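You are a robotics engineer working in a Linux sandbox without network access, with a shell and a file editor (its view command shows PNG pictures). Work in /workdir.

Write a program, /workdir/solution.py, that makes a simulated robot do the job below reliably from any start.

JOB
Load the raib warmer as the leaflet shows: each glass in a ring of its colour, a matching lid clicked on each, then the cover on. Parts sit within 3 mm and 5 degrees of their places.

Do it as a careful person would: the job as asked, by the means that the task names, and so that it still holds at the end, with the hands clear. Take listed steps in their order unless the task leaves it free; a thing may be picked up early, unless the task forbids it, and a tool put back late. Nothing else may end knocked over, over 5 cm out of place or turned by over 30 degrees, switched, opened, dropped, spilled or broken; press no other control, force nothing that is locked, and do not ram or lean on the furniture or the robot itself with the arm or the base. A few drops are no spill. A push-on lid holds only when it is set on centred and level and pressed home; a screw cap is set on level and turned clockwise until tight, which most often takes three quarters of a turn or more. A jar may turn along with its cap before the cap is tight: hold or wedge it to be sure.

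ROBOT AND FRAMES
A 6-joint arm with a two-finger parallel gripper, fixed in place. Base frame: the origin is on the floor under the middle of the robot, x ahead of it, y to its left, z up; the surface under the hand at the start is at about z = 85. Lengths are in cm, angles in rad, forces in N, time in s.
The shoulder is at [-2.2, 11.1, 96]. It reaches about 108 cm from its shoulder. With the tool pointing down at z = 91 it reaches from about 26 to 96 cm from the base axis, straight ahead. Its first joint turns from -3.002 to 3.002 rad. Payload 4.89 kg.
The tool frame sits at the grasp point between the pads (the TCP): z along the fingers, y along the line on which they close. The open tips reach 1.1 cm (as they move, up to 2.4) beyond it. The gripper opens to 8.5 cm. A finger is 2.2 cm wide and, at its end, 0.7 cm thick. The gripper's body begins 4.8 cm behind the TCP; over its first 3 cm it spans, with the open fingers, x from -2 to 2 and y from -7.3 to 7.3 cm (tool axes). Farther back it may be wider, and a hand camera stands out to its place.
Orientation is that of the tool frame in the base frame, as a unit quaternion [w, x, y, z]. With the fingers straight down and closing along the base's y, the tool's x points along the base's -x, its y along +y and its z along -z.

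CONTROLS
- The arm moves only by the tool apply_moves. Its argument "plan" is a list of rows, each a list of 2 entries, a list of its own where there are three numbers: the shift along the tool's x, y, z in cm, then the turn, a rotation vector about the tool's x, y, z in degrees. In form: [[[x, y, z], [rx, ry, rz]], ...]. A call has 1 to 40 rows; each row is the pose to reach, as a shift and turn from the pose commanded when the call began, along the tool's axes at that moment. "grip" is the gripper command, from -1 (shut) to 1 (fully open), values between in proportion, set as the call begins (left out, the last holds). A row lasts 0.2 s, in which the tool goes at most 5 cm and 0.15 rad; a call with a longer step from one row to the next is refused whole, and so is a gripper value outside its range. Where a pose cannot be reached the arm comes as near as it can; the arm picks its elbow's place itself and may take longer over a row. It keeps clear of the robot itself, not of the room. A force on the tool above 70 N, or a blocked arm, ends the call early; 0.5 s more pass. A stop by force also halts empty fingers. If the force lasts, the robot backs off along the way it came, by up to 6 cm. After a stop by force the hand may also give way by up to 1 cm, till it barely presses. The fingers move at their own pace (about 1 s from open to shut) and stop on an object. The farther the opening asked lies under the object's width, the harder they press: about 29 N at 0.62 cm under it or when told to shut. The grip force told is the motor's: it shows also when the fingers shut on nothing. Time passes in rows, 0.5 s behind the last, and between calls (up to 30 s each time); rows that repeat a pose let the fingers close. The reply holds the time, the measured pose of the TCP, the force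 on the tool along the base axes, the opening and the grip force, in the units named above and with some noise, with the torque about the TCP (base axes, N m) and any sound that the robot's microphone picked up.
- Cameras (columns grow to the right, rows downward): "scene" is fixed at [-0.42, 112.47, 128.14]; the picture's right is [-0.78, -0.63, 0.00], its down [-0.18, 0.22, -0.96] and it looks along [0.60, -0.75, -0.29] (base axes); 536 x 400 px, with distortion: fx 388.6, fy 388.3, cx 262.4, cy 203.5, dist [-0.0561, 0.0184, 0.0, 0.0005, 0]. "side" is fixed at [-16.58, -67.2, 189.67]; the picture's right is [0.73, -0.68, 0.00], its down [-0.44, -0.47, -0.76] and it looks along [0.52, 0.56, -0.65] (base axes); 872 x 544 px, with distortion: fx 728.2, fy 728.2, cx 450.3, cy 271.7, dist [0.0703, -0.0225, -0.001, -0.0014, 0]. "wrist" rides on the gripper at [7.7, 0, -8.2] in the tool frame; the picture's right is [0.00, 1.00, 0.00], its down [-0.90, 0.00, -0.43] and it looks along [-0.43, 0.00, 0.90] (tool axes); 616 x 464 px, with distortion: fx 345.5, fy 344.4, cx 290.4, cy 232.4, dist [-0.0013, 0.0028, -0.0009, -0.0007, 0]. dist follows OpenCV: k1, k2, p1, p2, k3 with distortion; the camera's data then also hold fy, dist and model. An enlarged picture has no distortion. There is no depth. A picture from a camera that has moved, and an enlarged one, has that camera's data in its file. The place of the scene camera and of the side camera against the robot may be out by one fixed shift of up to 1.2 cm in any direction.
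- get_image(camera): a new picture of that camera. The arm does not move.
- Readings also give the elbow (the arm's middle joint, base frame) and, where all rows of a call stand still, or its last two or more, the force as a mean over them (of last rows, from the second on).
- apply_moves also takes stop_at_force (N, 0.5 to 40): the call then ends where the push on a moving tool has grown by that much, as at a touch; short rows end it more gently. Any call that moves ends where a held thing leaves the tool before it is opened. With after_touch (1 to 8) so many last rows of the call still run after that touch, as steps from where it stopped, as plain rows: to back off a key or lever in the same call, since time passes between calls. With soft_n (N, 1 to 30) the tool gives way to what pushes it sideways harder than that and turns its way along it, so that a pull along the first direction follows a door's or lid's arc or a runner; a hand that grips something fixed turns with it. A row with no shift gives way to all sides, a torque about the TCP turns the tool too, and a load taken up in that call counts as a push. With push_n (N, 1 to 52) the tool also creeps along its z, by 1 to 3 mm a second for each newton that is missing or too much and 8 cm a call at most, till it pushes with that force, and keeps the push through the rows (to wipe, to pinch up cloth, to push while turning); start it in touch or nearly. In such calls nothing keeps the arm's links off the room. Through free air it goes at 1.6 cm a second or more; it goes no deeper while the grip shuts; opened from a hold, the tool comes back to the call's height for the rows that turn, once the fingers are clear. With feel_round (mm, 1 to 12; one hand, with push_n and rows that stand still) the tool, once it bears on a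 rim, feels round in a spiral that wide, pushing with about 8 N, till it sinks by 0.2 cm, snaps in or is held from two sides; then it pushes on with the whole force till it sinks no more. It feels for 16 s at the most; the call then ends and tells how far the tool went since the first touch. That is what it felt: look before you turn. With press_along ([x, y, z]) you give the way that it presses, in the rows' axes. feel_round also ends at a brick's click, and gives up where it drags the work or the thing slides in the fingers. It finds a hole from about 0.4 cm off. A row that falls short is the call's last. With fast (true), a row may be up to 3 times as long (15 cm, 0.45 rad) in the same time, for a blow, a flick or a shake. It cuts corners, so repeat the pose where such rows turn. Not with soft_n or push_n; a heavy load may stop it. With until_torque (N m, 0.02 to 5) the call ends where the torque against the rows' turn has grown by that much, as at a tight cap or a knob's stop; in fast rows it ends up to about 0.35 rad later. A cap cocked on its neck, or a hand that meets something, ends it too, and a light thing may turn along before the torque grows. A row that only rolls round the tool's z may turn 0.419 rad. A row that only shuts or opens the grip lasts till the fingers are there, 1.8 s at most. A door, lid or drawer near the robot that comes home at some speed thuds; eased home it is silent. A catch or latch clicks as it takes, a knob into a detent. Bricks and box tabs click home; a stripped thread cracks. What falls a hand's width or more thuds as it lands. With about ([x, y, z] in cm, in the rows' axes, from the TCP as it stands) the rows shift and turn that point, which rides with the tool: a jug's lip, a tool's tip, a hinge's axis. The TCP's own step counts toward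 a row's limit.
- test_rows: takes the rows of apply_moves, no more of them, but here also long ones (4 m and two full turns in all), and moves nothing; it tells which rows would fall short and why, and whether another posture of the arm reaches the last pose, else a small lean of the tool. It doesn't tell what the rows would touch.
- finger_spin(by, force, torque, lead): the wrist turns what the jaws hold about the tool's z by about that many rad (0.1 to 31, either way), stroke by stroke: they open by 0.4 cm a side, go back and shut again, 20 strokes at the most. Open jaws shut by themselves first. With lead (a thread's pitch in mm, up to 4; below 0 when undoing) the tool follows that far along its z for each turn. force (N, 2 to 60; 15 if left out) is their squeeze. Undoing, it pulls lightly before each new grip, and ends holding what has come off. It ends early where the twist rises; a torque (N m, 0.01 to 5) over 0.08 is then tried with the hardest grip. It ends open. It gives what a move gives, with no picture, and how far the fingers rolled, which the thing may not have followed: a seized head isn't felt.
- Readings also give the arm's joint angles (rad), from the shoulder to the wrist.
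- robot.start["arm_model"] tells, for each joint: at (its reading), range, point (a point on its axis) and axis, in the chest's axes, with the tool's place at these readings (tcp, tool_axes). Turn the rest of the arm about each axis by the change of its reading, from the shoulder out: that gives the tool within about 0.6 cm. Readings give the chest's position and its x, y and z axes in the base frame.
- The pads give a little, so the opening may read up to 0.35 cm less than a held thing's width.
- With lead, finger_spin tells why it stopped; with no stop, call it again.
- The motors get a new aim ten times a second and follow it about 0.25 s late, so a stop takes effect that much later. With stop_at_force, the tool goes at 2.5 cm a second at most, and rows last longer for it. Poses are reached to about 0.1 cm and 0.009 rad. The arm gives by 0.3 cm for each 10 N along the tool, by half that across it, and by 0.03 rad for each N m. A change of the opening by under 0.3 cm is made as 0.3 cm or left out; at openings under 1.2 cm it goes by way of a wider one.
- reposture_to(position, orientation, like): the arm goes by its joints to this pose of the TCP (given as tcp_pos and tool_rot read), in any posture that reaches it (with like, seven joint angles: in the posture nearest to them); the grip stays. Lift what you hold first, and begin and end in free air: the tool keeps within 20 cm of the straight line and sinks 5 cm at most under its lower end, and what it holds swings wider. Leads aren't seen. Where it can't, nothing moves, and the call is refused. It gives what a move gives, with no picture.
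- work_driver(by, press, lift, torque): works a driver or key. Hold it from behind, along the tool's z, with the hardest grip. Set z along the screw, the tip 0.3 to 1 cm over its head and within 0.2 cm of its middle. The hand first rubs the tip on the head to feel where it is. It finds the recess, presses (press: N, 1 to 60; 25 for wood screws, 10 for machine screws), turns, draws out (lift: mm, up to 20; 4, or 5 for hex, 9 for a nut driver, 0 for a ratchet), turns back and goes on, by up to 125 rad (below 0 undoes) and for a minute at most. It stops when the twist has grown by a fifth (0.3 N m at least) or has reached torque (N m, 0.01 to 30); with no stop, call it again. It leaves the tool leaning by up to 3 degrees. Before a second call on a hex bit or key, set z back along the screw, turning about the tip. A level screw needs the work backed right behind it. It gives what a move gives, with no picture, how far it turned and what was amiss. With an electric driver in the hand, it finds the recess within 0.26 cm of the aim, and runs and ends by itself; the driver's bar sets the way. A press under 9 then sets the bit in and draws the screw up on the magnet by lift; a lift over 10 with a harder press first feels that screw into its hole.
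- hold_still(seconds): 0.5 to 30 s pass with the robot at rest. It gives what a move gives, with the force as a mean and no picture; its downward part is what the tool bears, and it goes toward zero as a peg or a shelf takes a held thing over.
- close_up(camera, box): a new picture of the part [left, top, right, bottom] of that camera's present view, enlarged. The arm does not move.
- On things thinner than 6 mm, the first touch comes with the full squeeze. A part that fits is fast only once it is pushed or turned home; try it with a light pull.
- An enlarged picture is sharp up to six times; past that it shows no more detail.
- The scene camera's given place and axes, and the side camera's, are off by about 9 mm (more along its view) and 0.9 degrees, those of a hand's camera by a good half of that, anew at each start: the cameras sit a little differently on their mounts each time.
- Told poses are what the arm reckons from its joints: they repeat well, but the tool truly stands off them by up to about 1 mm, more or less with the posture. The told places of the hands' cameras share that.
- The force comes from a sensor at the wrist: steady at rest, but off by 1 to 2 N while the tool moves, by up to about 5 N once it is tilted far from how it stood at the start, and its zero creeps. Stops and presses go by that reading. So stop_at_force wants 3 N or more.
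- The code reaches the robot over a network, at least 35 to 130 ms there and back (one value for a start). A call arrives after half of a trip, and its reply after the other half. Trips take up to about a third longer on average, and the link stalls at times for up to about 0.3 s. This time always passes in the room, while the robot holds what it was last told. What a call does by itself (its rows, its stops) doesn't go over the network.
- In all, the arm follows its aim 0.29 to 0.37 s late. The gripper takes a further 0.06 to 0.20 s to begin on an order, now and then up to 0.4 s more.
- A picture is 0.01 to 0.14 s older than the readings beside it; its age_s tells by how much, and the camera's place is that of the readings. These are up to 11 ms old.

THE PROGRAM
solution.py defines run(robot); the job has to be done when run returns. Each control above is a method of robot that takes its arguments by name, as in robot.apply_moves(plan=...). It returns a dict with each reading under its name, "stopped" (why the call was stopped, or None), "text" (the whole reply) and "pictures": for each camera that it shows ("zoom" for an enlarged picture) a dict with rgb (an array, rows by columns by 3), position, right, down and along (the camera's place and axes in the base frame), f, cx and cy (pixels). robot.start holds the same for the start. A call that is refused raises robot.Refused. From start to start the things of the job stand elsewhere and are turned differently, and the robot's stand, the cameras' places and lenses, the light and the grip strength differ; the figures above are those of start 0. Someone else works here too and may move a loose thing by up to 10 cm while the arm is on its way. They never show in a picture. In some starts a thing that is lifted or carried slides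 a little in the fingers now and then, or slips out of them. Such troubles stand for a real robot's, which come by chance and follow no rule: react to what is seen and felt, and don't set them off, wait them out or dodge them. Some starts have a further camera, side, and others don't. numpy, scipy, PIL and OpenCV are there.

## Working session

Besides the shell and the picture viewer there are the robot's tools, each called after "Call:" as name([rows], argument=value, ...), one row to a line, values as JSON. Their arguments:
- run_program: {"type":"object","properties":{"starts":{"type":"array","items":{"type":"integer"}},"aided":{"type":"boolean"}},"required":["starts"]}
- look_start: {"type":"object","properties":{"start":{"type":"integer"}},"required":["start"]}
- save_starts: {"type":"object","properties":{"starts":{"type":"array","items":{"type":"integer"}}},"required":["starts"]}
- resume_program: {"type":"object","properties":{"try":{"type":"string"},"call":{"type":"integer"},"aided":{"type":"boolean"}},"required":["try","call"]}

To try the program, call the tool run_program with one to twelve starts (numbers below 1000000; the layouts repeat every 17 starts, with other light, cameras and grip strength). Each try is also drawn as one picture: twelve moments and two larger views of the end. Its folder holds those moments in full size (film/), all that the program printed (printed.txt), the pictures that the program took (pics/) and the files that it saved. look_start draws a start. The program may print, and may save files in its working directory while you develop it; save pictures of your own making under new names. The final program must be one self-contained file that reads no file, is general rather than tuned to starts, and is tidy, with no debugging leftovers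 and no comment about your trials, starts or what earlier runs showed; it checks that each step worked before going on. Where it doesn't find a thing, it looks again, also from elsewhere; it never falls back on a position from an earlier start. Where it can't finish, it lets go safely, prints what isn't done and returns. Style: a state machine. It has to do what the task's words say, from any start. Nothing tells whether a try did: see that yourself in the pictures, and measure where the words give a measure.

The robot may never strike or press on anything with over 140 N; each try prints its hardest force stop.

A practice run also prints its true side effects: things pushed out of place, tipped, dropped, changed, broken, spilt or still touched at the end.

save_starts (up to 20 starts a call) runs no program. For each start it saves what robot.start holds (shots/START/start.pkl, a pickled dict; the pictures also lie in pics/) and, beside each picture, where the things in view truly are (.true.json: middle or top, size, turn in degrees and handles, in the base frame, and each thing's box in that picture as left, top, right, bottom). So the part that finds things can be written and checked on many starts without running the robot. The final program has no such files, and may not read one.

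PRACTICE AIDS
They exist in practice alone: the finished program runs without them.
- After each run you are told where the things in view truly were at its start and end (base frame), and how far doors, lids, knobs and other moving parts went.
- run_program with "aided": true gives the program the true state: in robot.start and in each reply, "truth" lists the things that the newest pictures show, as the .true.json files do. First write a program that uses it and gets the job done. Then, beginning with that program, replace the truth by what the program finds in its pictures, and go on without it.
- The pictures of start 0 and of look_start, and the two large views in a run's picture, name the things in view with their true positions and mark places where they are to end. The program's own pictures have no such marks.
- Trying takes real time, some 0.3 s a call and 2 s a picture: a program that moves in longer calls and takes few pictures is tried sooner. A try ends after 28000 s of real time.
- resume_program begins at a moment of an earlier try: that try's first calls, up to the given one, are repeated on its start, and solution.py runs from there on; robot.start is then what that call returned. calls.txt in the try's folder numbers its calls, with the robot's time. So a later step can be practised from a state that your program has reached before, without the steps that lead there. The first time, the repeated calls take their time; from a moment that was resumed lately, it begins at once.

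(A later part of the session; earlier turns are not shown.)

```bash
cd /workdir && cat src/e_arm.py src/f_plan.py
```

```text
# ---------------------------------------------------------------- the arm

UPPER_ARM, FOREARM, SIDE_OFFSET, WRIST_LINK, TOOL_LENGTH = 42.5, 39.2, 13.3, 10.0, 24.2
SHORTEST_REACH, LONGEST_REACH, ROLL_LIMIT = 22.5, 80.6, 2.98
LINK_RADIUS = 4.5


class Trouble(Exception):
    """A step did not go as it should."""


class Arm:
    """Moves the tool, and knows which poses the arm reaches with its elbow up."""

    def __init__(self, robot):
        self.robot = robot
        self.shoulder = np.array(robot.start['chest position'], float) + robot.start['arm_model']['point'][0]
        self.clicked = False
        self.take(robot.start)
        self.tool_from_camera = told_pose(robot.start['pictures']['wrist']).inverse() @ self.pose

    def take(self, reply):
        w, x, y, z = reply['tool_rot']
        self.pose = Pose(np.array(reply['tcp_pos'], float), Rotation.from_quat([x, y, z, w]).as_matrix())
        self.gap = reply['finger_gap']
        self.reply = reply
        self.clicked |= any(re.match('heard.*(snap|click)', line) for line in reply['text'].splitlines())

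    def posture(self, pose):
        """First joint, distance and height of the forearm's end, and the wrist's pitch, swing and roll."""
        wrist = pose.position - TOOL_LENGTH * pose.axis - self.shoulder
        swivel = bearing(wrist) - np.arcsin(min(SIDE_OFFSET / np.hypot(wrist[0], wrist[1]), 1.0))
        ahead, left = heading(swivel), heading(swivel + np.pi / 2)
        link = unit(np.cross(pose.axis, left))
        end = wrist - WRIST_LINK * link
        roll = np.arctan2(pose.axes[:, 0] @ np.cross(link, pose.axis), -pose.axes[:, 0] @ link)
        return np.array([swivel, end @ ahead, end[2], np.arctan2(link[2], link @ ahead),
                         angle_between(pose.axis, left), roll])

    def pose_of(self, posture):
        swivel, distance, height, pitch, swing, roll = posture
        ahead, left = heading(swivel), heading(swivel + np.pi / 2)
        link = np.cos(pitch) * ahead + np.sin(pitch) * UP
        axis = np.cos(swing) * left + np.sin(swing) * np.cross(left, link)
        x = np.sin(roll) * np.cross(link, axis) - np.cos(roll) * link
        wrist = self.shoulder + distance * ahead + height * UP + SIDE_OFFSET * left + WRIST_LINK * link
        return Pose(wrist + TOOL_LENGTH * axis, np.column_stack([x, np.cross(axis, x), axis]))

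    def reaches(self, pose):
        _, distance, height, _, swing, roll = self.posture(pose)
        return (distance > SHORTEST_REACH and np.hypot(distance, height) < LONGEST_REACH and abs(roll) < ROLL_LIMIT
                and abs(swing - np.pi / 2) < 1.15)

    def within_reach(self, pose):
        """The pose, moved toward the robot or away from it as far as the arm's length asks."""
        swivel, distance, height = self.posture(pose)[:3]
        farthest = np.sqrt((LONGEST_REACH + 0.3) ** 2 - height ** 2)
        return pose.shifted((np.clip(distance, SHORTEST_REACH - 0.3, farthest) - distance) * heading(swivel))

    def links(self, pose):
        """Centres of balls that fill the wrist and the forearm."""
        swivel, distance, height, pitch = self.posture(pose)[:4]
        ahead, left = heading(swivel), heading(swivel + np.pi / 2)
        link = np.cos(pitch) * ahead + np.sin(pitch) * UP
        span = np.hypot(distance, height)
        rise = np.arctan2(height, distance) + np.arccos(
            np.clip((span ** 2 + UPPER_ARM ** 2 - FOREARM ** 2) / (2 * span * UPPER_ARM), -1, 1))
        elbow = self.shoulder + UPPER_ARM * (np.cos(rise) * ahead + np.sin(rise) * UP)
        end = self.shoulder + distance * ahead + height * UP
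        corner = end + SIDE_OFFSET * left
        return np.vstack([np.linspace(elbow, end, 10), np.linspace(end - 3 * left, corner, 5),
                          np.linspace(corner - 3 * link, corner + WRIST_LINK * link, 4),
                          np.linspace(corner + WRIST_LINK * link, pose.position - 16 * pose.axis, 3)])

    def follow(self, poses, **options):
        """Goes through the poses, with the rows cut to length. True if nothing stopped the tool."""
        path = [self.pose]
        for pose in poses:
            step = path[-1].inverse() @ pose
            spin = Rotation.from_matrix(step.axes).as_rotvec()
            count = int(max(np.linalg.norm(step.position) / 4.2, np.linalg.norm(spin) / 0.13)) + 1
            path += [path[-1] @ Pose(step.position * share, turn(spin * share))
                     for share in np.arange(1, count + 1) / count]
        for first in range(1, len(path), 22):
            steps = [self.pose.inverse() @ pose for pose in path[first:first + 22]]
            plan = [[step.position.tolist(), Rotation.from_matrix(step.axes).as_rotvec(degrees=True).tolist()]
                    for step in steps]
            self.take(self.robot.apply_moves(plan=plan, **options))
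            if self.reply['stopped']:
                return False
            if np.linalg.norm(path[first:first + 22][-1].position - self.pose.position) > 3:
                raise Trouble('the arm fell short of its way')
        return True

    def move(self, *poses, warily=False):
        """Goes through free air and comes to rest; warily, it stops at a light touch."""
        if not self.follow([*poses, poses[-1]], **({'stop_at_force': 7} if warily else {})):
            raise Trouble(f"the arm was stopped ({self.reply['stopped']})")

    def rise(self, by):
        self.move(self.within_reach(self.pose.shifted(UP * by)))

    def feel_down(self, pose, force, gently):
        """Lowers the tool to the pose, the last cm of the way gently. True if it met something."""
        gently = min(gently, self.pose.position[2] - pose.position[2])
        heights = np.linspace(gently, 0, int(np.clip(gently / 0.15, 1, 17)) + 1)
        return not self.follow([pose.shifted(UP * height) for height in heights], stop_at_force=force)

    def feel_round(self, force):
        """Feels round for the opening on whose rim the held part bears, and pushes it in."""
        self.take(self.robot.apply_moves(plan=[[[0, 0, 0], [0, 0, 0]]] * 2, push_n=force, feel_round=4,
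                                         press_along=(-UP @ self.pose.axes).tolist()))

    def way_to(self, goal):
        """Poses along the straight line to the goal, on which the wrist's joints turn evenly."""
        first, last = self.posture(self.pose), self.posture(goal)
        count = int(max(np.linalg.norm(goal.position - self.pose.position) / 3.5, np.abs(last - first)[3:].sum() / 0.11))
        for share in np.linspace(0, 1, count + 2):
            position = self.pose.position + share * (goal.position - self.pose.position)
            posture = first + share * (last - first)
            posture[0] = self.posture(Pose(position, self.pose_of(posture).axes))[0]
            yield Pose(position, self.pose_of(posture).axes)

    def picture(self):
        """A picture of the hand's camera, whose place also tells where the tool has settled."""
        picture = self.robot.get_image(camera='wrist')['pictures']['wrist']
        self.pose = told_pose(picture) @ self.tool_from_camera
        return picture

    def set_gap(self, gap):
        self.take(self.robot.apply_moves(plan=[[[0, 0, 0], [0, 0, 0]]], grip=min(2 * gap / FULL_GAP - 1, 1.0)))


# ---------------------------------------------------------------- where the hand fits

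GRIP_WIDTH = {'glass': 4.6, 'lid': 5.0, 'cover': 3.4}
HOVER, HEADROOM = 7.5, 1.7
# How much lower than it was taken a part may come to hang if it slides in the fingers, beyond the headroom.
SLIDE = {'glass': 1.2, 'lid': 0.0, 'cover': 0.0}
MOST_LEAN, MOST_SHORTFALL = 1.16, 1.5
# The greatest angles between the tool and a part's axis at which the part can go straight into its
# place, at which it can be set down to end upright, and at which it can be set on its side.
PITCHES = {'glass': (0.45, 0.9), 'lid': (0.75, 1.9, 2.5), 'cover': (0.45, 0.7)}
# The tilts in degrees at which a part may be set down, the best first. From up to 55 a lid tips onto its foot.
PARKINGS = {'glass': (0, 90), 'lid': (0, 25, 45, 55, 92, 180), 'cover': (0,)}


def hand_points(gap):
    """Points on the fingers, and on the rest of the hand."""
    boxes = hand_boxes(gap)
    return (np.vstack([box_points(box, 0.8) for box in boxes[:6]]),
            np.vstack([box_points(box, 1.8) for box in boxes[6:]]))


def solids(things):
    """The things as cylinders: rows of foot, axis, radius and height."""
    return np.array([[*thing.pose.position, *thing.pose.axis, *size] for thing in things for size in drums(thing.kind)])


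def drums(kind):
    radius, height = SIZE[kind]
    return [(radius, DOME_HEIGHT), (KNOB_RADIUS, height)] if kind == 'cover' else [(radius, height)]


def rim_points(thing):
    """Points round the foot and the top of a thing."""
    return thing.pose.apply(np.array([at_height(radius * heading(angle), z) for radius, height in drums(thing.kind)
                                      for z in (0, height) for angle in np.arange(16) * np.pi / 8]))


def gap_to(points, cylinders):
    """The least distance from the points to the cylinders; below zero inside one."""
    offsets = points[:, None] - cylinders[:, :3]
    along = np.einsum('pcx,cx->pc', offsets, cylinders[:, 3:6])
    out = np.sqrt(np.abs(np.einsum('pcx,pcx->pc', offsets, offsets) - along ** 2)) - cylinders[:, 6]
    over = np.abs(along - cylinders[:, 7] / 2) - cylinders[:, 7] / 2
    return np.where((out > 0) & (over > 0), np.hypot(out, over), np.maximum(out, over)).min()


def grasps(thing):
    """Tool poses that take the thing across its axis, the fingers closing on a level line."""
    thing = thing.turned_over() if thing.pose.axis[2] < -0.7 else thing
    axis = thing.pose.axis
    level = unit(np.cross(UP, axis)) if thing.tilt > 0.03 else unit(np.cross(axis, [1.0, 0.0, 0.0]))
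    base = Pose(thing.pose.position, np.column_stack([np.cross(level, axis), level, axis]))
    tip = tip_reach(GRIP_WIDTH[thing.kind])
    for pitch in np.radians(np.arange(-150, 151, 5)):
        axes = turn([0, pitch, 0]) @ DOWN
        if thing.kind == 'lid' and thing.tilt < 0.8:
            position = -axes @ [np.clip(-1.2 * pitch, -0.6, 0.6), 0, tip - 0.55]
            position[2] = 0.2 + tip * np.cos(pitch) + 1.1 * abs(np.sin(pitch))
        else:
            height = {'glass': 4.25 - 0.4 * abs(pitch), 'lid': 0.65, 'cover': 9.3 + 0.5 * abs(pitch)}[thing.kind]
            position = UP * height - axes[:, 2] * (tip - 1.2)
        for spin in np.radians(np.arange(0, 360, 10)):
            tool = base @ Pose(np.zeros(3), turn(UP * spin)) @ Pose(position, axes)
            if abs(tool.axes[2, 1]) < 0.2 and angle_between(tool.axis, -UP) < MOST_LEAN:
                yield tool


def resting(kind, spot, tilt):
    """The pose of a part that touches the level of the spot, over it, tipped about the y axis."""
    radius, height = SIZE[kind]
    axes = turn([0.0, tilt, 0.0])
    return Pose(spot + UP * (radius * abs(np.sin(tilt)) + height / 2 * abs(np.cos(tilt))) - axes[:, 2] * height / 2, axes)


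class Planner:
    """Chooses among tool poses the one that is in reach and keeps the hand and the arm clearest."""

    def __init__(self, arm, ground, things, gap):
        self.arm, self.ground = arm, ground
        self.cylinders = solids(things)
        self.fingers, self.body = hand_points(gap)

    def over_ground(self, points):
        height = points[:, 2] - self.ground.counter
        return np.minimum(height, np.maximum(self.ground.off_board(points), height - BOARD_THICKNESS)).min()

    def shortfall(self, tool):
        """By how much the hand and the arm come nearer to something than they should."""
        fingers, body, links = tool.apply(self.fingers), tool.apply(self.body), self.arm.links(tool)
        room = [gap_to(fingers, self.cylinders) - 0.5, self.over_ground(fingers) - 0.2,
                gap_to(body, self.cylinders) - 1.0, self.over_ground(body) - 1.0,
                gap_to(links, self.cylinders) - LINK_RADIUS - 1.0, self.over_ground(links) - LINK_RADIUS - 1.0]
        return -sum(min(gap, 0) for gap in room)

    def overhang(self, tool):
        """How much farther than the work the hand reaches behind the board or past its ends, where other things stand."""
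        points = tool.apply(np.vstack([self.fingers, self.body]))
        local, work = self.ground.board.local(points), self.ground.board.local(tool.position)
        past_ends = np.abs(local[:, 0]) - max(self.ground.board_half[0], abs(work[0]) + 2) - 0.3 * local[:, 2]
        return max(self.ground.behind(points) - max(self.ground.behind(tool.position) + 3.5, 0), past_ends.max(), 0)

    def best(self, options):
        """Of pairs of tool pose and cost, the best pose and its shortfall."""
        least, choice = np.inf, (None, np.inf)
        for tool, cost in sorted(options, key=lambda option: option[1]):
            if cost >= least:
                break
            if self.arm.reaches(tool) and self.arm.reaches(tool.shifted(UP * 4)):
                shortfall = self.shortfall(tool)
                cost += 4 * shortfall + 0.4 * self.overhang(tool) + 0.1 * abs(self.arm.posture(tool)[5])
                if cost < least:
                    least, choice = cost, (tool, shortfall)
        return choice
```

```bash
cd /workdir && cat src/g_job.py
```

```text
# ---------------------------------------------------------------- the job

# The leaflet's order: white, pink, green, first the glasses and then the lids.
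STEPS = [(kind, ring) for kind in ('glass', 'lid') for ring in (6, 1, 3, 5, 0, 2, 4)] + [('cover', 6)]
MOST_TROUBLES, MOST_MOVES = 8, 8


def step_name(step):
    kind, ring = step
    return name_of(kind, ring_colour(ring))


class Job:
    """The state machine. Each state is a method that returns the next one."""

    def __init__(self, robot):
        self.robot, self.arm = robot, Arm(robot)
        self.mount = np.zeros(6)
        self.warmer = self.ground = None
        self.loose = []
        self.done = []
        self.thing = None
        self.hold = None
        self.goal = self.taken_at = None
        self.mishaps, self.doubted = [], []
        self.surveys = self.moves = 0

    def run(self):
        state = self.find_warmer
        while state:
            try:
                state = state()
            except (Trouble, self.robot.Refused) as trouble:
                print(f'{step_name(self.step)}: {trouble}')
                self.mishaps.append(self.arm.pose)
                state = self.recover if len(self.mishaps) < MOST_TROUBLES else self.give_up
        for step in self.to_do:
            print(f'Not done: the {step_name(step)} is not in its place.')

    # What is known

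    @property
    def to_do(self):
        return [step for step in STEPS if step not in self.done]

    @property
    def step(self):
        return (self.to_do + STEPS[-1:])[0]

    @property
    def safe_level(self):
        counter = self.ground.counter if self.ground else ROUGH_COUNTER
        return counter + BOARD_THICKNESS + SIZE['cover'][1] + HEADROOM + WARMER_FLOOR * (not self.to_do)

    def seated(self, step):
        """The part of a step as it is to sit."""
        kind, ring = step
        foot = self.warmer.pose.apply(ring_centre(ring) + UP * LID_SEAT * (kind == 'lid'))
        return Thing(kind, Pose(foot, np.eye(3)), '' if kind == 'cover' else ring_colour(ring))

    def held(self):
        return replace(self.thing, pose=self.arm.pose @ self.hold)

    def set_hold(self, thing):
        """Notes how the part sits between the pads, which centre it and keep its axis along them."""
        axis = unit(thing.pose.axis @ self.arm.pose.axes * [1, 0, 1])
        middle = self.arm.pose.local(thing.middle) * [1, 0, 1]
        self.hold = Pose(middle - axis * SIZE[thing.kind][1] / 2, turn([0, np.arctan2(axis[0], axis[2]), 0]))

    def holding(self):
        return self.hold is not None and abs(self.arm.gap - GRIP_WIDTH[self.thing.kind]) < 0.5

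    @property
    def loaded(self):
        return [self.warmer, *map(self.seated, self.done)]

    def planner(self, things=None):
        return Planner(self.arm, self.ground, things or self.loaded + self.loose, GRIP_WIDTH[self.thing.kind] + 1.2)

    def effort(self, tool):
        """A cost for leaning the tool, for turning it from how it stands, and for doing again what went wrong."""
        again = sum(np.linalg.norm(tool.axes - other.axes) < 0.7 and flat_distance(tool.position, other.position) < 6
                    for other in self.mishaps)
        return angle_between(tool.axis, -UP) + 0.1 * np.linalg.norm(tool.axes - self.arm.pose.axes) + 0.6 * again

    # Moving and looking

    def shape(self):
        """Points of the hand and of what it holds, in the tool frame."""
        points = [box_points(box, 4.0) for box in hand_boxes(self.arm.gap)]
        if self.hold:
            rim = rim_points(replace(self.thing, pose=self.hold))
            points += [rim, rim - SLIDE[self.thing.kind] * self.hold.axis]
        return np.vstack(points)

    def behind(self, tool):
        return max(self.ground.behind(tool.apply(self.shape())), 0.0) if self.ground else 0.0

    def raised(self, tool):
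        """The tool pose at the height at which it passes over everything."""
        return tool.shifted(UP * (self.safe_level - tool.apply(self.shape())[:, 2].min()))

    def lift_to_pass(self, points, margin):
        """How far points have to rise to pass over the things within the margin, and over all unknown ground."""
        floor = np.where(self.ground.surveyed(points), self.ground.counter + BOARD_THICKNESS + 2.5, self.safe_level)
        for thing in self.loaded + self.loose:
            rim = rim_points(thing)
            radius = max(flat_distance(point, thing.middle) for point in rim)
            near = np.hypot(*(points - thing.middle)[:, :2].T) < radius + margin
            floor[near] = np.maximum(floor[near], rim[:, 2].max() + HEADROOM)
        return (floor - points[:, 2]).max()

    def over_things(self, poses):
        """The poses at heights that pass over things. A part is carried low if the places of all others are known."""
        if not self.hold or len(self.loose) + 1 < len(self.to_do):
            heights = [max(self.raised(pose).position[2], pose.position[2]) for pose in poses]
        else:
            lifts = [max(self.lift_to_pass(pose.apply(self.shape()), 4.0),
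                         self.lift_to_pass(self.arm.links(pose) - UP * LINK_RADIUS, 4.0 + LINK_RADIUS)) for pose in poses]
            heights = maximum_filter1d([pose.position[2] + lift for pose, lift in zip(poses, lifts)], 3)
        return [self.arm.within_reach(Pose(at_height(pose.position, z), pose.axes)) for pose, z in zip(poses, heights)]

    def travel(self, goal):
        """Goes up, across and down to the goal. It keeps out of the room behind the board while it can."""
        arm, goal = self.arm, self.arm.within_reach(goal)
        way = self.over_things(list(arm.way_to(goal)))
        if max(map(self.behind, way)) < 1 or (flat_distance(goal.position, arm.pose.position) < 3
                                              and np.linalg.norm(goal.axes - arm.pose.axes) < 0.5):
            return arm.move(*way, goal)
        across = [pose.shifted(-self.behind(pose) * self.ground.board.axes[:, 1]) for pose in way]
        way = self.over_things([way[0], *across, way[-1]])
        arm.move(*way[:-1])
        arm.move(way[-1], goal, warily=self.behind(goal) > 1)

    def look(self):
        picture = self.arm.picture()
        return View(picture, self.mount, self.arm.pose, self.arm.gap)

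    def look_at(self, target, distance, roll=0.0, lean=0.0, slant=0.23):
        """A view of the target, whose line of sight makes the slant with the tool.

        The roll and the lean are counted from the way away from the robot. The tool leans
        farther if its reach or the things behind the board ask for it.
        """
        outward = bearing(target - self.arm.shoulder)
        for more in np.arange(0, 0.9, 0.1):
            axes = turn(-(lean + more) * heading(outward + np.pi / 2)) @ turn(UP * (outward + roll)) @ DOWN
            sight = axes @ [-np.sin(slant), 0.0, np.cos(slant)]
            tool = Pose(target - axes @ CAMERA - distance * sight, axes)
            tool = tool.shifted(sight / sight[2] * max(self.raised(tool).position[2] - tool.position[2], 0))
            if self.arm.posture(tool)[1] < SHORTEST_REACH or (self.arm.reaches(tool) and not self.behind(tool)):
                break
        self.travel(tool)
        return self.look()

    def track_warmer(self, views):
        """Brings the warmer's place up to date. False if it is not about where it was."""
        if self.step[0] == 'cover':
            marks = replace(self.warmer, kind='lids')
        else:
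            marks, views = self.warmer, [view.without(map(self.seated, self.done)) for view in views]
        marks = best_fit(marks, views, freedoms(SIDEWAYS * 0.5, [UP * 0.03]), freedoms(SIDEWAYS * 0.5))
        if marks.support > 0.45:
            self.warmer = replace(marks, kind='warmer')
        return marks.support > 0.45

    def measure_hold(self, view):
        """Corrects how the part sits in the fingers, where it can only slide and tip between the pads."""
        x, y, z = self.arm.pose.axes.T
        slides = np.arange(0.5, 1.6 + SLIDE[self.thing.kind], 0.5)
        thing = best_fit(self.held(), [view], freedoms([x * 0.15, y * 0.03, z * 0.3], [y * 0.08]),
                         freedoms([x * 0.4, *np.outer(slides, UP)], [y * 0.2]), enough=0.93)
        if thing.support > SEEN:
            self.set_hold(thing)
        if thing.kind != 'cover':
            view.hide(rim_points(self.held()))

    def placings(self, pose):
        """The tool poses that put the held part at this pose, turned any way about the upright."""
        for spin in np.radians(np.arange(0, 360, 5)):
            tool = Pose(pose.position, turn(UP * spin) @ pose.axes) @ self.hold.inverse()
            yield tool, self.effort(tool)

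    def levelled(self, foot):
        """The tool pose, turned as little as may be, that has the held part upright with its foot there."""
        axis = self.held().pose.axis
        axes = turn(unit(np.cross(axis, UP)) * angle_between(axis, UP)) @ self.arm.pose.axes
        return Pose(foot - axes @ self.hold.position, axes)

    def let_go(self):
        self.arm.set_gap(GRIP_WIDTH[self.thing.kind] + 1.1)
        self.hold = None
        self.arm.move(self.arm.within_reach(self.raised(self.arm.pose)))
        self.arm.set_gap(FULL_GAP)

    # The states

    def find_warmer(self):
        for reach, angle in ((reach, angle) for reach in (66, 50) for angle in np.radians([15, 45, 75, -15, -45, -75])):
            place = at_height(self.arm.shoulder + reach * heading(angle), ROUGH_COUNTER)
            self.warmer = spot_warmer(self.look_at(place, 44), ROUGH_COUNTER)
            if self.warmer:
                return self.calibrate
        raise Trouble('the warmer was not found')

    def follow_warmer(self):
        """Looks whether the warmer is where it was, and else for it round that place."""
        def shows():
            return self.track_warmer([self.look_at(self.warmer.top, 30, roll) for roll in (-1.0, 1.0)])

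        before = self.warmer
        if not shows():
            turned = [replace(before, pose=before.pose @ Pose(np.zeros(3), turn(UP * yaw)))
                      for yaw in np.radians(np.arange(-28, 29, 4))]
            self.warmer = scan(self.look_at(before.top, 44), turned, 12)[0]
            if not shows():
                self.warmer = before
        return self.aim if self.hold else self.survey

    def calibrate(self):
        top, aside = self.warmer.top, 17 * heading(bearing(self.warmer.top - self.arm.shoulder) + np.pi / 2)
        views = [self.look_at(*how) for how in ((top - aside, 42), (top, 26, -1.5, 0.3), (top, 25, -0.6, -0.15),
                                                (top, 32, 0.0, 0.35), (top, 25, 0.6, -0.15), (top, 26, 1.5, 0.3),
                                                (top + aside, 42))]
        sightings = [(view, spot_warmer(view, ROUGH_COUNTER)) for view in views]
        sightings = [(view, warmer) for view, warmer in sightings if warmer]
        if len(sightings) < 6:
            raise Trouble('the warmer does not show from all sides')
        mount, self.warmer = calibrate(*zip(*sightings))
        if not self.warmer.support > 0.6:
            raise Trouble('the views of the warmer do not agree')
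        self.mount = mount
        self.ground = Ground(self.warmer, counter_colour(views))
        for view, _ in sightings:
            self.ground.add(view)
        self.ground.fit_board()
        return self.survey

    def survey(self):
        """Looks along the board, each time from other places, and lists what is still to be loaded."""
        ground, views = self.ground, []
        half = max(ground.board_half[0], 45) + 6
        sides = ((-18, 2), (10, -8), (-30, -2), (16, -14))[self.surveys % 4]
        roll = (0.0, 0.5, -0.5)[self.surveys % 3]
        self.surveys += 1
        middle = ground.board.position if self.surveys > 1 else at_height(self.warmer.pose.position, ground.counter)
        middle = middle - ground.board.local(middle)[1] * ground.board.axes[:, 1]
        for index, along in enumerate(np.linspace(-half, half, 12)):
            target = middle + ground.board.axes @ [along, sides[index % 2], 0]
            square = bearing(ground.board.axes[:, 1]) - bearing(target - self.arm.shoulder)
            views.append(self.look_at(target, 40, square + roll))
            ground.add(views[-1])
        ground.fit_board()
        missing = self.take_stock(views, lambda place: ground.off_board(place) < 28)
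        return self.survey if missing and self.surveys == 1 else self.choose

    def seen_again(self, thing):
        """Whether the part is just a loaded part or a ring, taken for a part at another height."""
        rings = [Thing('lid', Pose(self.warmer.pose.apply(ring_centre(ring)), np.eye(3)), ring_colour(ring))
                 for kind, ring in self.to_do if kind == 'glass']
        return any(other.name == thing.name and flat_distance(view.carried_to(end, other.top[2]), other.top) < 1.2
                   for view in thing.views[:1] for other in self.loaded + rings for end in (thing.top, thing.pose.position))

    def possible(self, thing):
        """False for a part that would be sunk in something or lean on nothing, or that nearer looks have refuted."""
        level = self.ground.counter + BOARD_THICKNESS * (self.ground.off_board(thing.middle) < -1.5)
        if thing.lowest < level - 0.8 or gap_to(thing.middle[None], solids(self.loaded)) < -0.3:
            return False
        if thing.kind == 'lid' and 0.25 < abs(np.sin(thing.tilt)) < 0.95 and not self.ground.near_edge(thing.middle, 2.8):
            others = self.loaded + [other for other in self.loose if flat_distance(other.middle, thing.middle) > 2]
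            if gap_to(thing.middle[None], solids(others)) > 3.0:
                return False
        doubts = sum(other.name == thing.name and np.linalg.norm(other.middle - thing.middle) < 1.5 for other in self.doubted)
        return doubts < 2 and not self.seen_again(thing)

    def take_stock(self, views, covered):
        """Lists anew the loose parts at the places that the views cover. Gives the names still missing."""
        self.ground.leeway = PAINT_LEEWAY * min(1 + len(self.mishaps) / 2, 3)
        heights = [WARMER_FLOOR, RING_TOP] + [WARMER_FLOOR + SIZE['glass'][1] + 0.2] * bool(self.done)
        perches = [(self.warmer.pose.apply(UP * height), SIZE['warmer'][0]) for height in heights]
        perches += [(cover.pose.apply(UP * DOME_HEIGHT), SIZE['cover'][0]) for cover in self.loose if cover.kind == 'cover']
        known = [thing for thing in self.loose if not covered(thing.middle)]
        missing = Counter(map(step_name, self.to_do))
        found = find_things(views, self.ground, missing, covered, self.possible)
        lacking = missing - Counter(thing.name for thing in known + found if thing.support > LIKELY)
        found = distinct(found + find_things(views, self.ground, lacking, covered, self.possible, perches))
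        sure, former = [thing for thing in found if thing.support > SURE], self.loose
        self.loose = []
        for thing in sure + known + found + [thing for thing in former if thing is not self.thing]:
            if missing[thing.name] and all(np.linalg.norm(thing.middle - other.middle) > 2 for other in self.loose):
                missing[thing.name] -= 1
                self.loose.append(thing)
        return +missing

    def relocate(self):
        """Looks for the part round the place where it was last."""
        self.moves += 1
        if self.moves > MOST_MOVES:
            raise Trouble('it is not where it was seen')
        place = at_height(self.thing.middle, self.ground.counter)
        self.doubted.append(self.thing)
        self.arm.set_gap(FULL_GAP)
        views = [self.look_at(place, 38, roll) for roll in (-1.0, 0.0, 1.0)]
        missing = self.take_stock(views, lambda point: flat_distance(point, place) < 20)
        return self.survey if self.thing.name in missing else self.choose

    def choose(self):
        """Picks a part for the step, or else the loose part that is in its way."""
        choices = [thing for thing in self.loose if thing.name == step_name(self.step)]
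        if not choices:
            self.doubted = []
            raise Trouble('it was not found')
        self.thing = min(choices, key=lambda thing: thing.tilt - thing.support)
        crowded = self.best_grasp(self.loaded + self.loose)[1]
        if crowded > 0.6:
            tool, shortfall = self.best_grasp(self.loaded)
            if shortfall < min(crowded - 0.5, MOST_SHORTFALL):
                self.thing = max(self.loose, key=lambda thing: self.planner([thing]).shortfall(tool))
        on_edge = self.thing.kind == 'lid' and self.ground.near_edge(self.thing.middle, SIZE['lid'][0])
        return self.study if self.thing.tilt > 0 or on_edge else self.approach

    def study(self):
        """Looks from near by at a part that may be tilted, turned over or on its side."""
        views = [self.look_at(self.thing.middle, 22, roll, slant=0.58) for roll in (-2.3, -1.0, 1.5)]
        seen = refine_both_ways(self.thing, views, self.ground)
        if not seen.support > SEEN:
            return self.relocate
        self.thing.pose = seen.pose
        return self.approach

    def still_there(self, view):
        """Corrects the part's place by a view. False if the part does not show there."""
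        seen = best_fit(self.thing, [view], freedoms([*SIDEWAYS * 0.5, UP * 0.02]), freedoms(SIDEWAYS * 0.3))
        if seen.support > SEEN:
            self.thing.pose = seen.pose
        return seen.support > SEEN

    def approach(self):
        """Brings the hand over the part, and makes sure of its place, its colour and which side is up."""
        thing = self.thing
        self.travel(self.choose_grasp().shifted(UP * HOVER))
        view = self.look()
        if not self.still_there(view):
            return self.relocate
        if thing.views and paint_of(thing, [view] + thing.views, self.ground.white)[0] != thing.colour:
            return self.relocate
        if thing.tilt == 0 and right_way_round(thing, [view]) is not thing:
            thing.pose = thing.turned_over().pose
            return self.study
        return self.grip

    def best_grasp(self, things):
        """The grasp that has room among the things and leaves the least to do, and its shortfall."""
        (straight, *limits), axis = PITCHES[self.thing.kind], self.thing.pose.axis

        def cost(tool):
            pitch = angle_between(tool.axis, -axis)
            if pitch > np.pi / 2 and axis @ tool.axes[:, 0] < 0:
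                pitch += 0.5  # turning the part upright would bring the camera under the hand
            regrasps = (pitch > straight) + 2.5 * sum(pitch > limit for limit in limits)
            return self.effort(tool) + 1.5 * min(pitch, straight) + regrasps

        return self.planner(things).best((tool, cost(tool)) for tool in grasps(self.thing))

    def choose_grasp(self):
        tool, shortfall = self.best_grasp(self.loaded + self.loose)
        if shortfall > MOST_SHORTFALL:
            raise Trouble('the hand has no room to take it')
        return tool

    def grip(self):
        arm, thing, tool = self.arm, self.thing, self.choose_grasp()
        if np.linalg.norm(tool.axes - arm.pose.axes) > 0.3:
            self.travel(tool.shifted(UP * HOVER))
        arm.set_gap(GRIP_WIDTH[thing.kind] + 1.3)
        arm.move(arm.within_reach(tool.shifted(UP * (HOVER - 1))))
        if arm.feel_down(tool, 4, 0.6):
            arm.rise(0.25)
        aimed_at = thing.middle
        if (arm.pose.position[2] > tool.position[2] + 0.7 or not self.still_there(self.look())
                or flat_distance(thing.middle, aimed_at) > 0.5):
            arm.move(arm.within_reach(self.raised(arm.pose)))
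            return self.relocate
        arm.set_gap(0)
        self.set_hold(thing)
        if not self.holding():
            raise Trouble(f'the fingers closed to {arm.gap} cm')
        self.loose.remove(thing)
        self.taken_at = arm.pose
        arm.rise(4)
        return self.aim

    def aim(self):
        """Carries the part to beside its place, and measures both in one picture."""
        kind, ring = self.step
        tool, shortfall = self.planner().best(self.placings(self.seated(self.step).pose))
        if (self.thing.name != step_name(self.step) or shortfall > 0.6
                or angle_between(self.hold.axis, -UP) > PITCHES[kind][0] + 0.05):
            return self.park
        self.travel(self.raised(tool).shifted(-4 * (kind != 'cover') * unit(at_height(tool.axes[:, 0], 0))))
        if not self.holding():
            raise Trouble('it has left the fingers')
        view = self.look()
        self.measure_hold(view)
        if kind == 'lid':
            glass = best_fit(self.seated(('glass', ring)), [view], freedoms([*SIDEWAYS * 0.3, UP * 0.03]),
                             freedoms(SIDEWAYS * 0.25))
            if not glass.support > SEEN:
                raise Trouble('its glass is not where it was')
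            self.goal = at_height(glass.top, self.seated(self.step).pose.position[2])
        elif self.track_warmer([view]):
            self.goal = self.seated(self.step).pose.position
        else:
            raise Trouble('the warmer is not where it was')
        return self.set_in

    def set_in(self):
        """Lowers the part until it bears, and checks by the depth that it went in."""
        arm, kind = self.arm, self.step[0]
        tool = self.levelled(self.goal)
        arm.move(self.raised(tool))
        depth = {'glass': 1.3, 'lid': 0.7, 'cover': 0.8}[kind]
        arm.clicked = False
        if not arm.feel_down(tool.shifted(-UP * 0.7), 6, depth + 1.0):
            raise Trouble('it met nothing where it should bear')
        if self.holding() and self.held().pose.position[2] > self.goal[2] + 0.5 * depth:
            arm.feel_round(9)
        if not self.holding():
            raise Trouble('it has left the fingers')
        if self.held().pose.position[2] > self.goal[2] + 0.6 * depth:
            raise Trouble('it bears on the rim')
        if kind == 'lid':
            return self.press_held
        self.let_go()
        return self.check

    def press_held(self):
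        """Presses the lid home while the fingers hold it level."""
        arm = self.arm
        if not arm.clicked and angle_between(arm.pose.axis, -UP) < 0.2:
            arm.feel_down(arm.pose.shifted(-UP * 1.5), 22, 1.5)
            arm.move(self.levelled(self.goal + UP * 0.1))
        self.let_go()
        return self.check if arm.clicked else self.press_top

    def press_top(self):
        """Presses the lid home with the shut fingertips."""
        arm, lid = self.arm, self.inspect()
        arm.set_gap(0)
        tips = Pose(at_height(lid.top, self.seated(self.step).top[2]) + UP * tip_reach(0), DOWN)
        poses = (Pose(tips.position, turn(UP * spin) @ DOWN) for spin in np.radians(np.arange(0, 360, 10)))
        tool = min(filter(arm.reaches, poses), key=self.effort)
        self.travel(tool.shifted(UP * 1.2))
        arm.feel_down(tool.shifted(-UP * 2.0), 32, 2.4)
        arm.move(self.raised(tool))
        arm.set_gap(FULL_GAP)
        if not arm.clicked:
            raise Trouble('it did not click')
        return self.check

    def inspect(self):
        """The step's part, as seen in its place from one of three sides."""
        seat = self.seated(self.step)
        outward = bearing(seat.top - self.arm.shoulder)
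        roll = np.clip((bearing(-self.arm.pose.axes[:, 0]) - outward + np.pi) % (2 * np.pi) - np.pi, -2.4, 2.4)
        ways = freedoms([*SIDEWAYS * 0.5, UP * 0.3], SIDEWAYS * (0.1 if seat.kind == 'lid' else 0.02))
        for side in (0.0, 1.2, 2.4):
            view = self.look_at(seat.top, 20, roll - np.copysign(side, roll))
            seen = best_fit(seat, [view], ways, freedoms(SIDEWAYS * 0.3))
            off = seen.top - seat.top
            if seen.support > SEEN and np.hypot(off[0], off[1]) < 0.45 and abs(off[2]) < 0.5 and seen.tilt < 0.12:
                return seen
        raise Trouble('it does not sit in its place')

    def check(self):
        self.inspect()
        self.done.append(self.step)
        self.mishaps, self.doubted, self.moves, self.arm.clicked = [], [], 0, False
        return self.choose if self.to_do else self.withdraw

    def free_spots(self):
        """Bare places on the counter in front of the board, the best first.

        A part of this step is best set down near by, and one that was in the way far from where it was.
        """
        ground, radius, spots = self.ground, SIZE[self.thing.kind][0], []
        farther = -0.05 if self.thing.name == step_name(self.step) else 0.15
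        for along in np.arange(-45, 46, 7.5):
            spot = ground.board.apply(np.array([along, -ground.board_half[1] - 14, 0]))
            near = np.linalg.norm(ground.places - spot, axis=2) < radius + 3
            room = min([flat_distance(spot, thing.middle) - SIZE[thing.kind][0] for thing in [self.warmer, *self.loose]])
            if (ground.bare[near].sum() > 0.8 * ground.seen[near].sum() and room > radius + 1.5
                    and 42 < flat_distance(spot, self.arm.shoulder) < 80):
                spots.append((min(room - radius, 12) + farther * flat_distance(spot, self.taken_at.position), spot))
        return [spot for _, spot in sorted(spots, key=lambda pair: -pair[0])]

    def parking(self):
        """The tool pose that puts the held part on a free spot, as upright as may be.

        A part on its side is laid across the arm's line, where the hand can lean toward its top.
        """
        planner, kind, spots = self.planner(), self.thing.kind, self.free_spots()
        for tilt in PARKINGS[kind]:
            for spot in spots:
                outward = heading(bearing(spot - self.arm.shoulder))
                poses = [resting(kind, spot, np.radians(side)) for side in {tilt, -tilt}]
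                tool, shortfall = planner.best((tool, cost + 2 * abs((tool @ self.hold).axis @ outward))
                                               for pose in poses for tool, cost in self.placings(pose) if tool.axis[2] < 0)
                if shortfall < 0.3:
                    return tool
        return self.taken_at

    def set_down(self):
        """Sets the held part down on a free spot, or where it was taken, and lets go."""
        self.travel(self.parking().shifted(UP * 4))
        self.measure_hold(self.look())
        tool = self.parking()
        self.travel(tool.shifted(UP * 4))
        if not (self.arm.feel_down(tool.shifted(-UP), 4, 1.8) and self.holding()):
            raise Trouble('it was not set down')
        self.thing = replace(self.held(), views=[], support=1.0)
        self.let_go()

    def park(self):
        """Sets the part down, to take it anew in a better way or at its turn."""
        self.moves += 1
        if self.moves > MOST_MOVES:
            raise Trouble('it cannot be taken so that it fits its place')
        self.set_down()
        thing = self.thing
        if thing.tilt < 0.2:
            thing.pose = Pose(at_height(thing.middle, self.ground.level(thing.middle)), np.eye(3))
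        elif thing.kind == 'lid' and abs(thing.tilt - np.pi / 2) > 0.3:
            return self.relocate
        self.loose.append(thing)
        return self.survey if self.mishaps else self.choose

    def recover(self):
        """Gets clear, and looks anew. A lid that has clicked is left on its glass."""
        arm = self.arm
        dropped = self.hold and not self.holding()
        if dropped:
            self.thing = self.held()
        if dropped or arm.clicked:
            self.hold = None
        if not self.hold:
            arm.set_gap(max(arm.gap, 6.0))
        if self.raised(arm.pose).position[2] > arm.pose.position[2]:
            arm.follow([arm.within_reach(self.raised(arm.pose))])
        if self.hold:
            return self.follow_warmer if len(self.mishaps) % 2 else self.park
        arm.set_gap(FULL_GAP)
        if arm.clicked:
            return self.check
        if dropped:
            return self.relocate
        return self.follow_warmer if self.ground else self.find_warmer

    def give_up(self):
        """Puts down what the hand holds, on a free spot or else right where it is, and gets clear."""
        with suppress(Trouble, self.robot.Refused):
            if self.holding():
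                self.set_down()
        with suppress(Trouble, self.robot.Refused):
            if self.holding():
                self.arm.feel_down(self.arm.pose.shifted(UP * (self.ground.counter - 1 - self.held().lowest)), 4, 2.0)
                self.let_go()
            self.withdraw()

    def withdraw(self):
        self.arm.move(self.arm.within_reach(self.raised(self.arm.pose).shifted(UP * 10)))


def run(robot):
    Job(robot).run()
```

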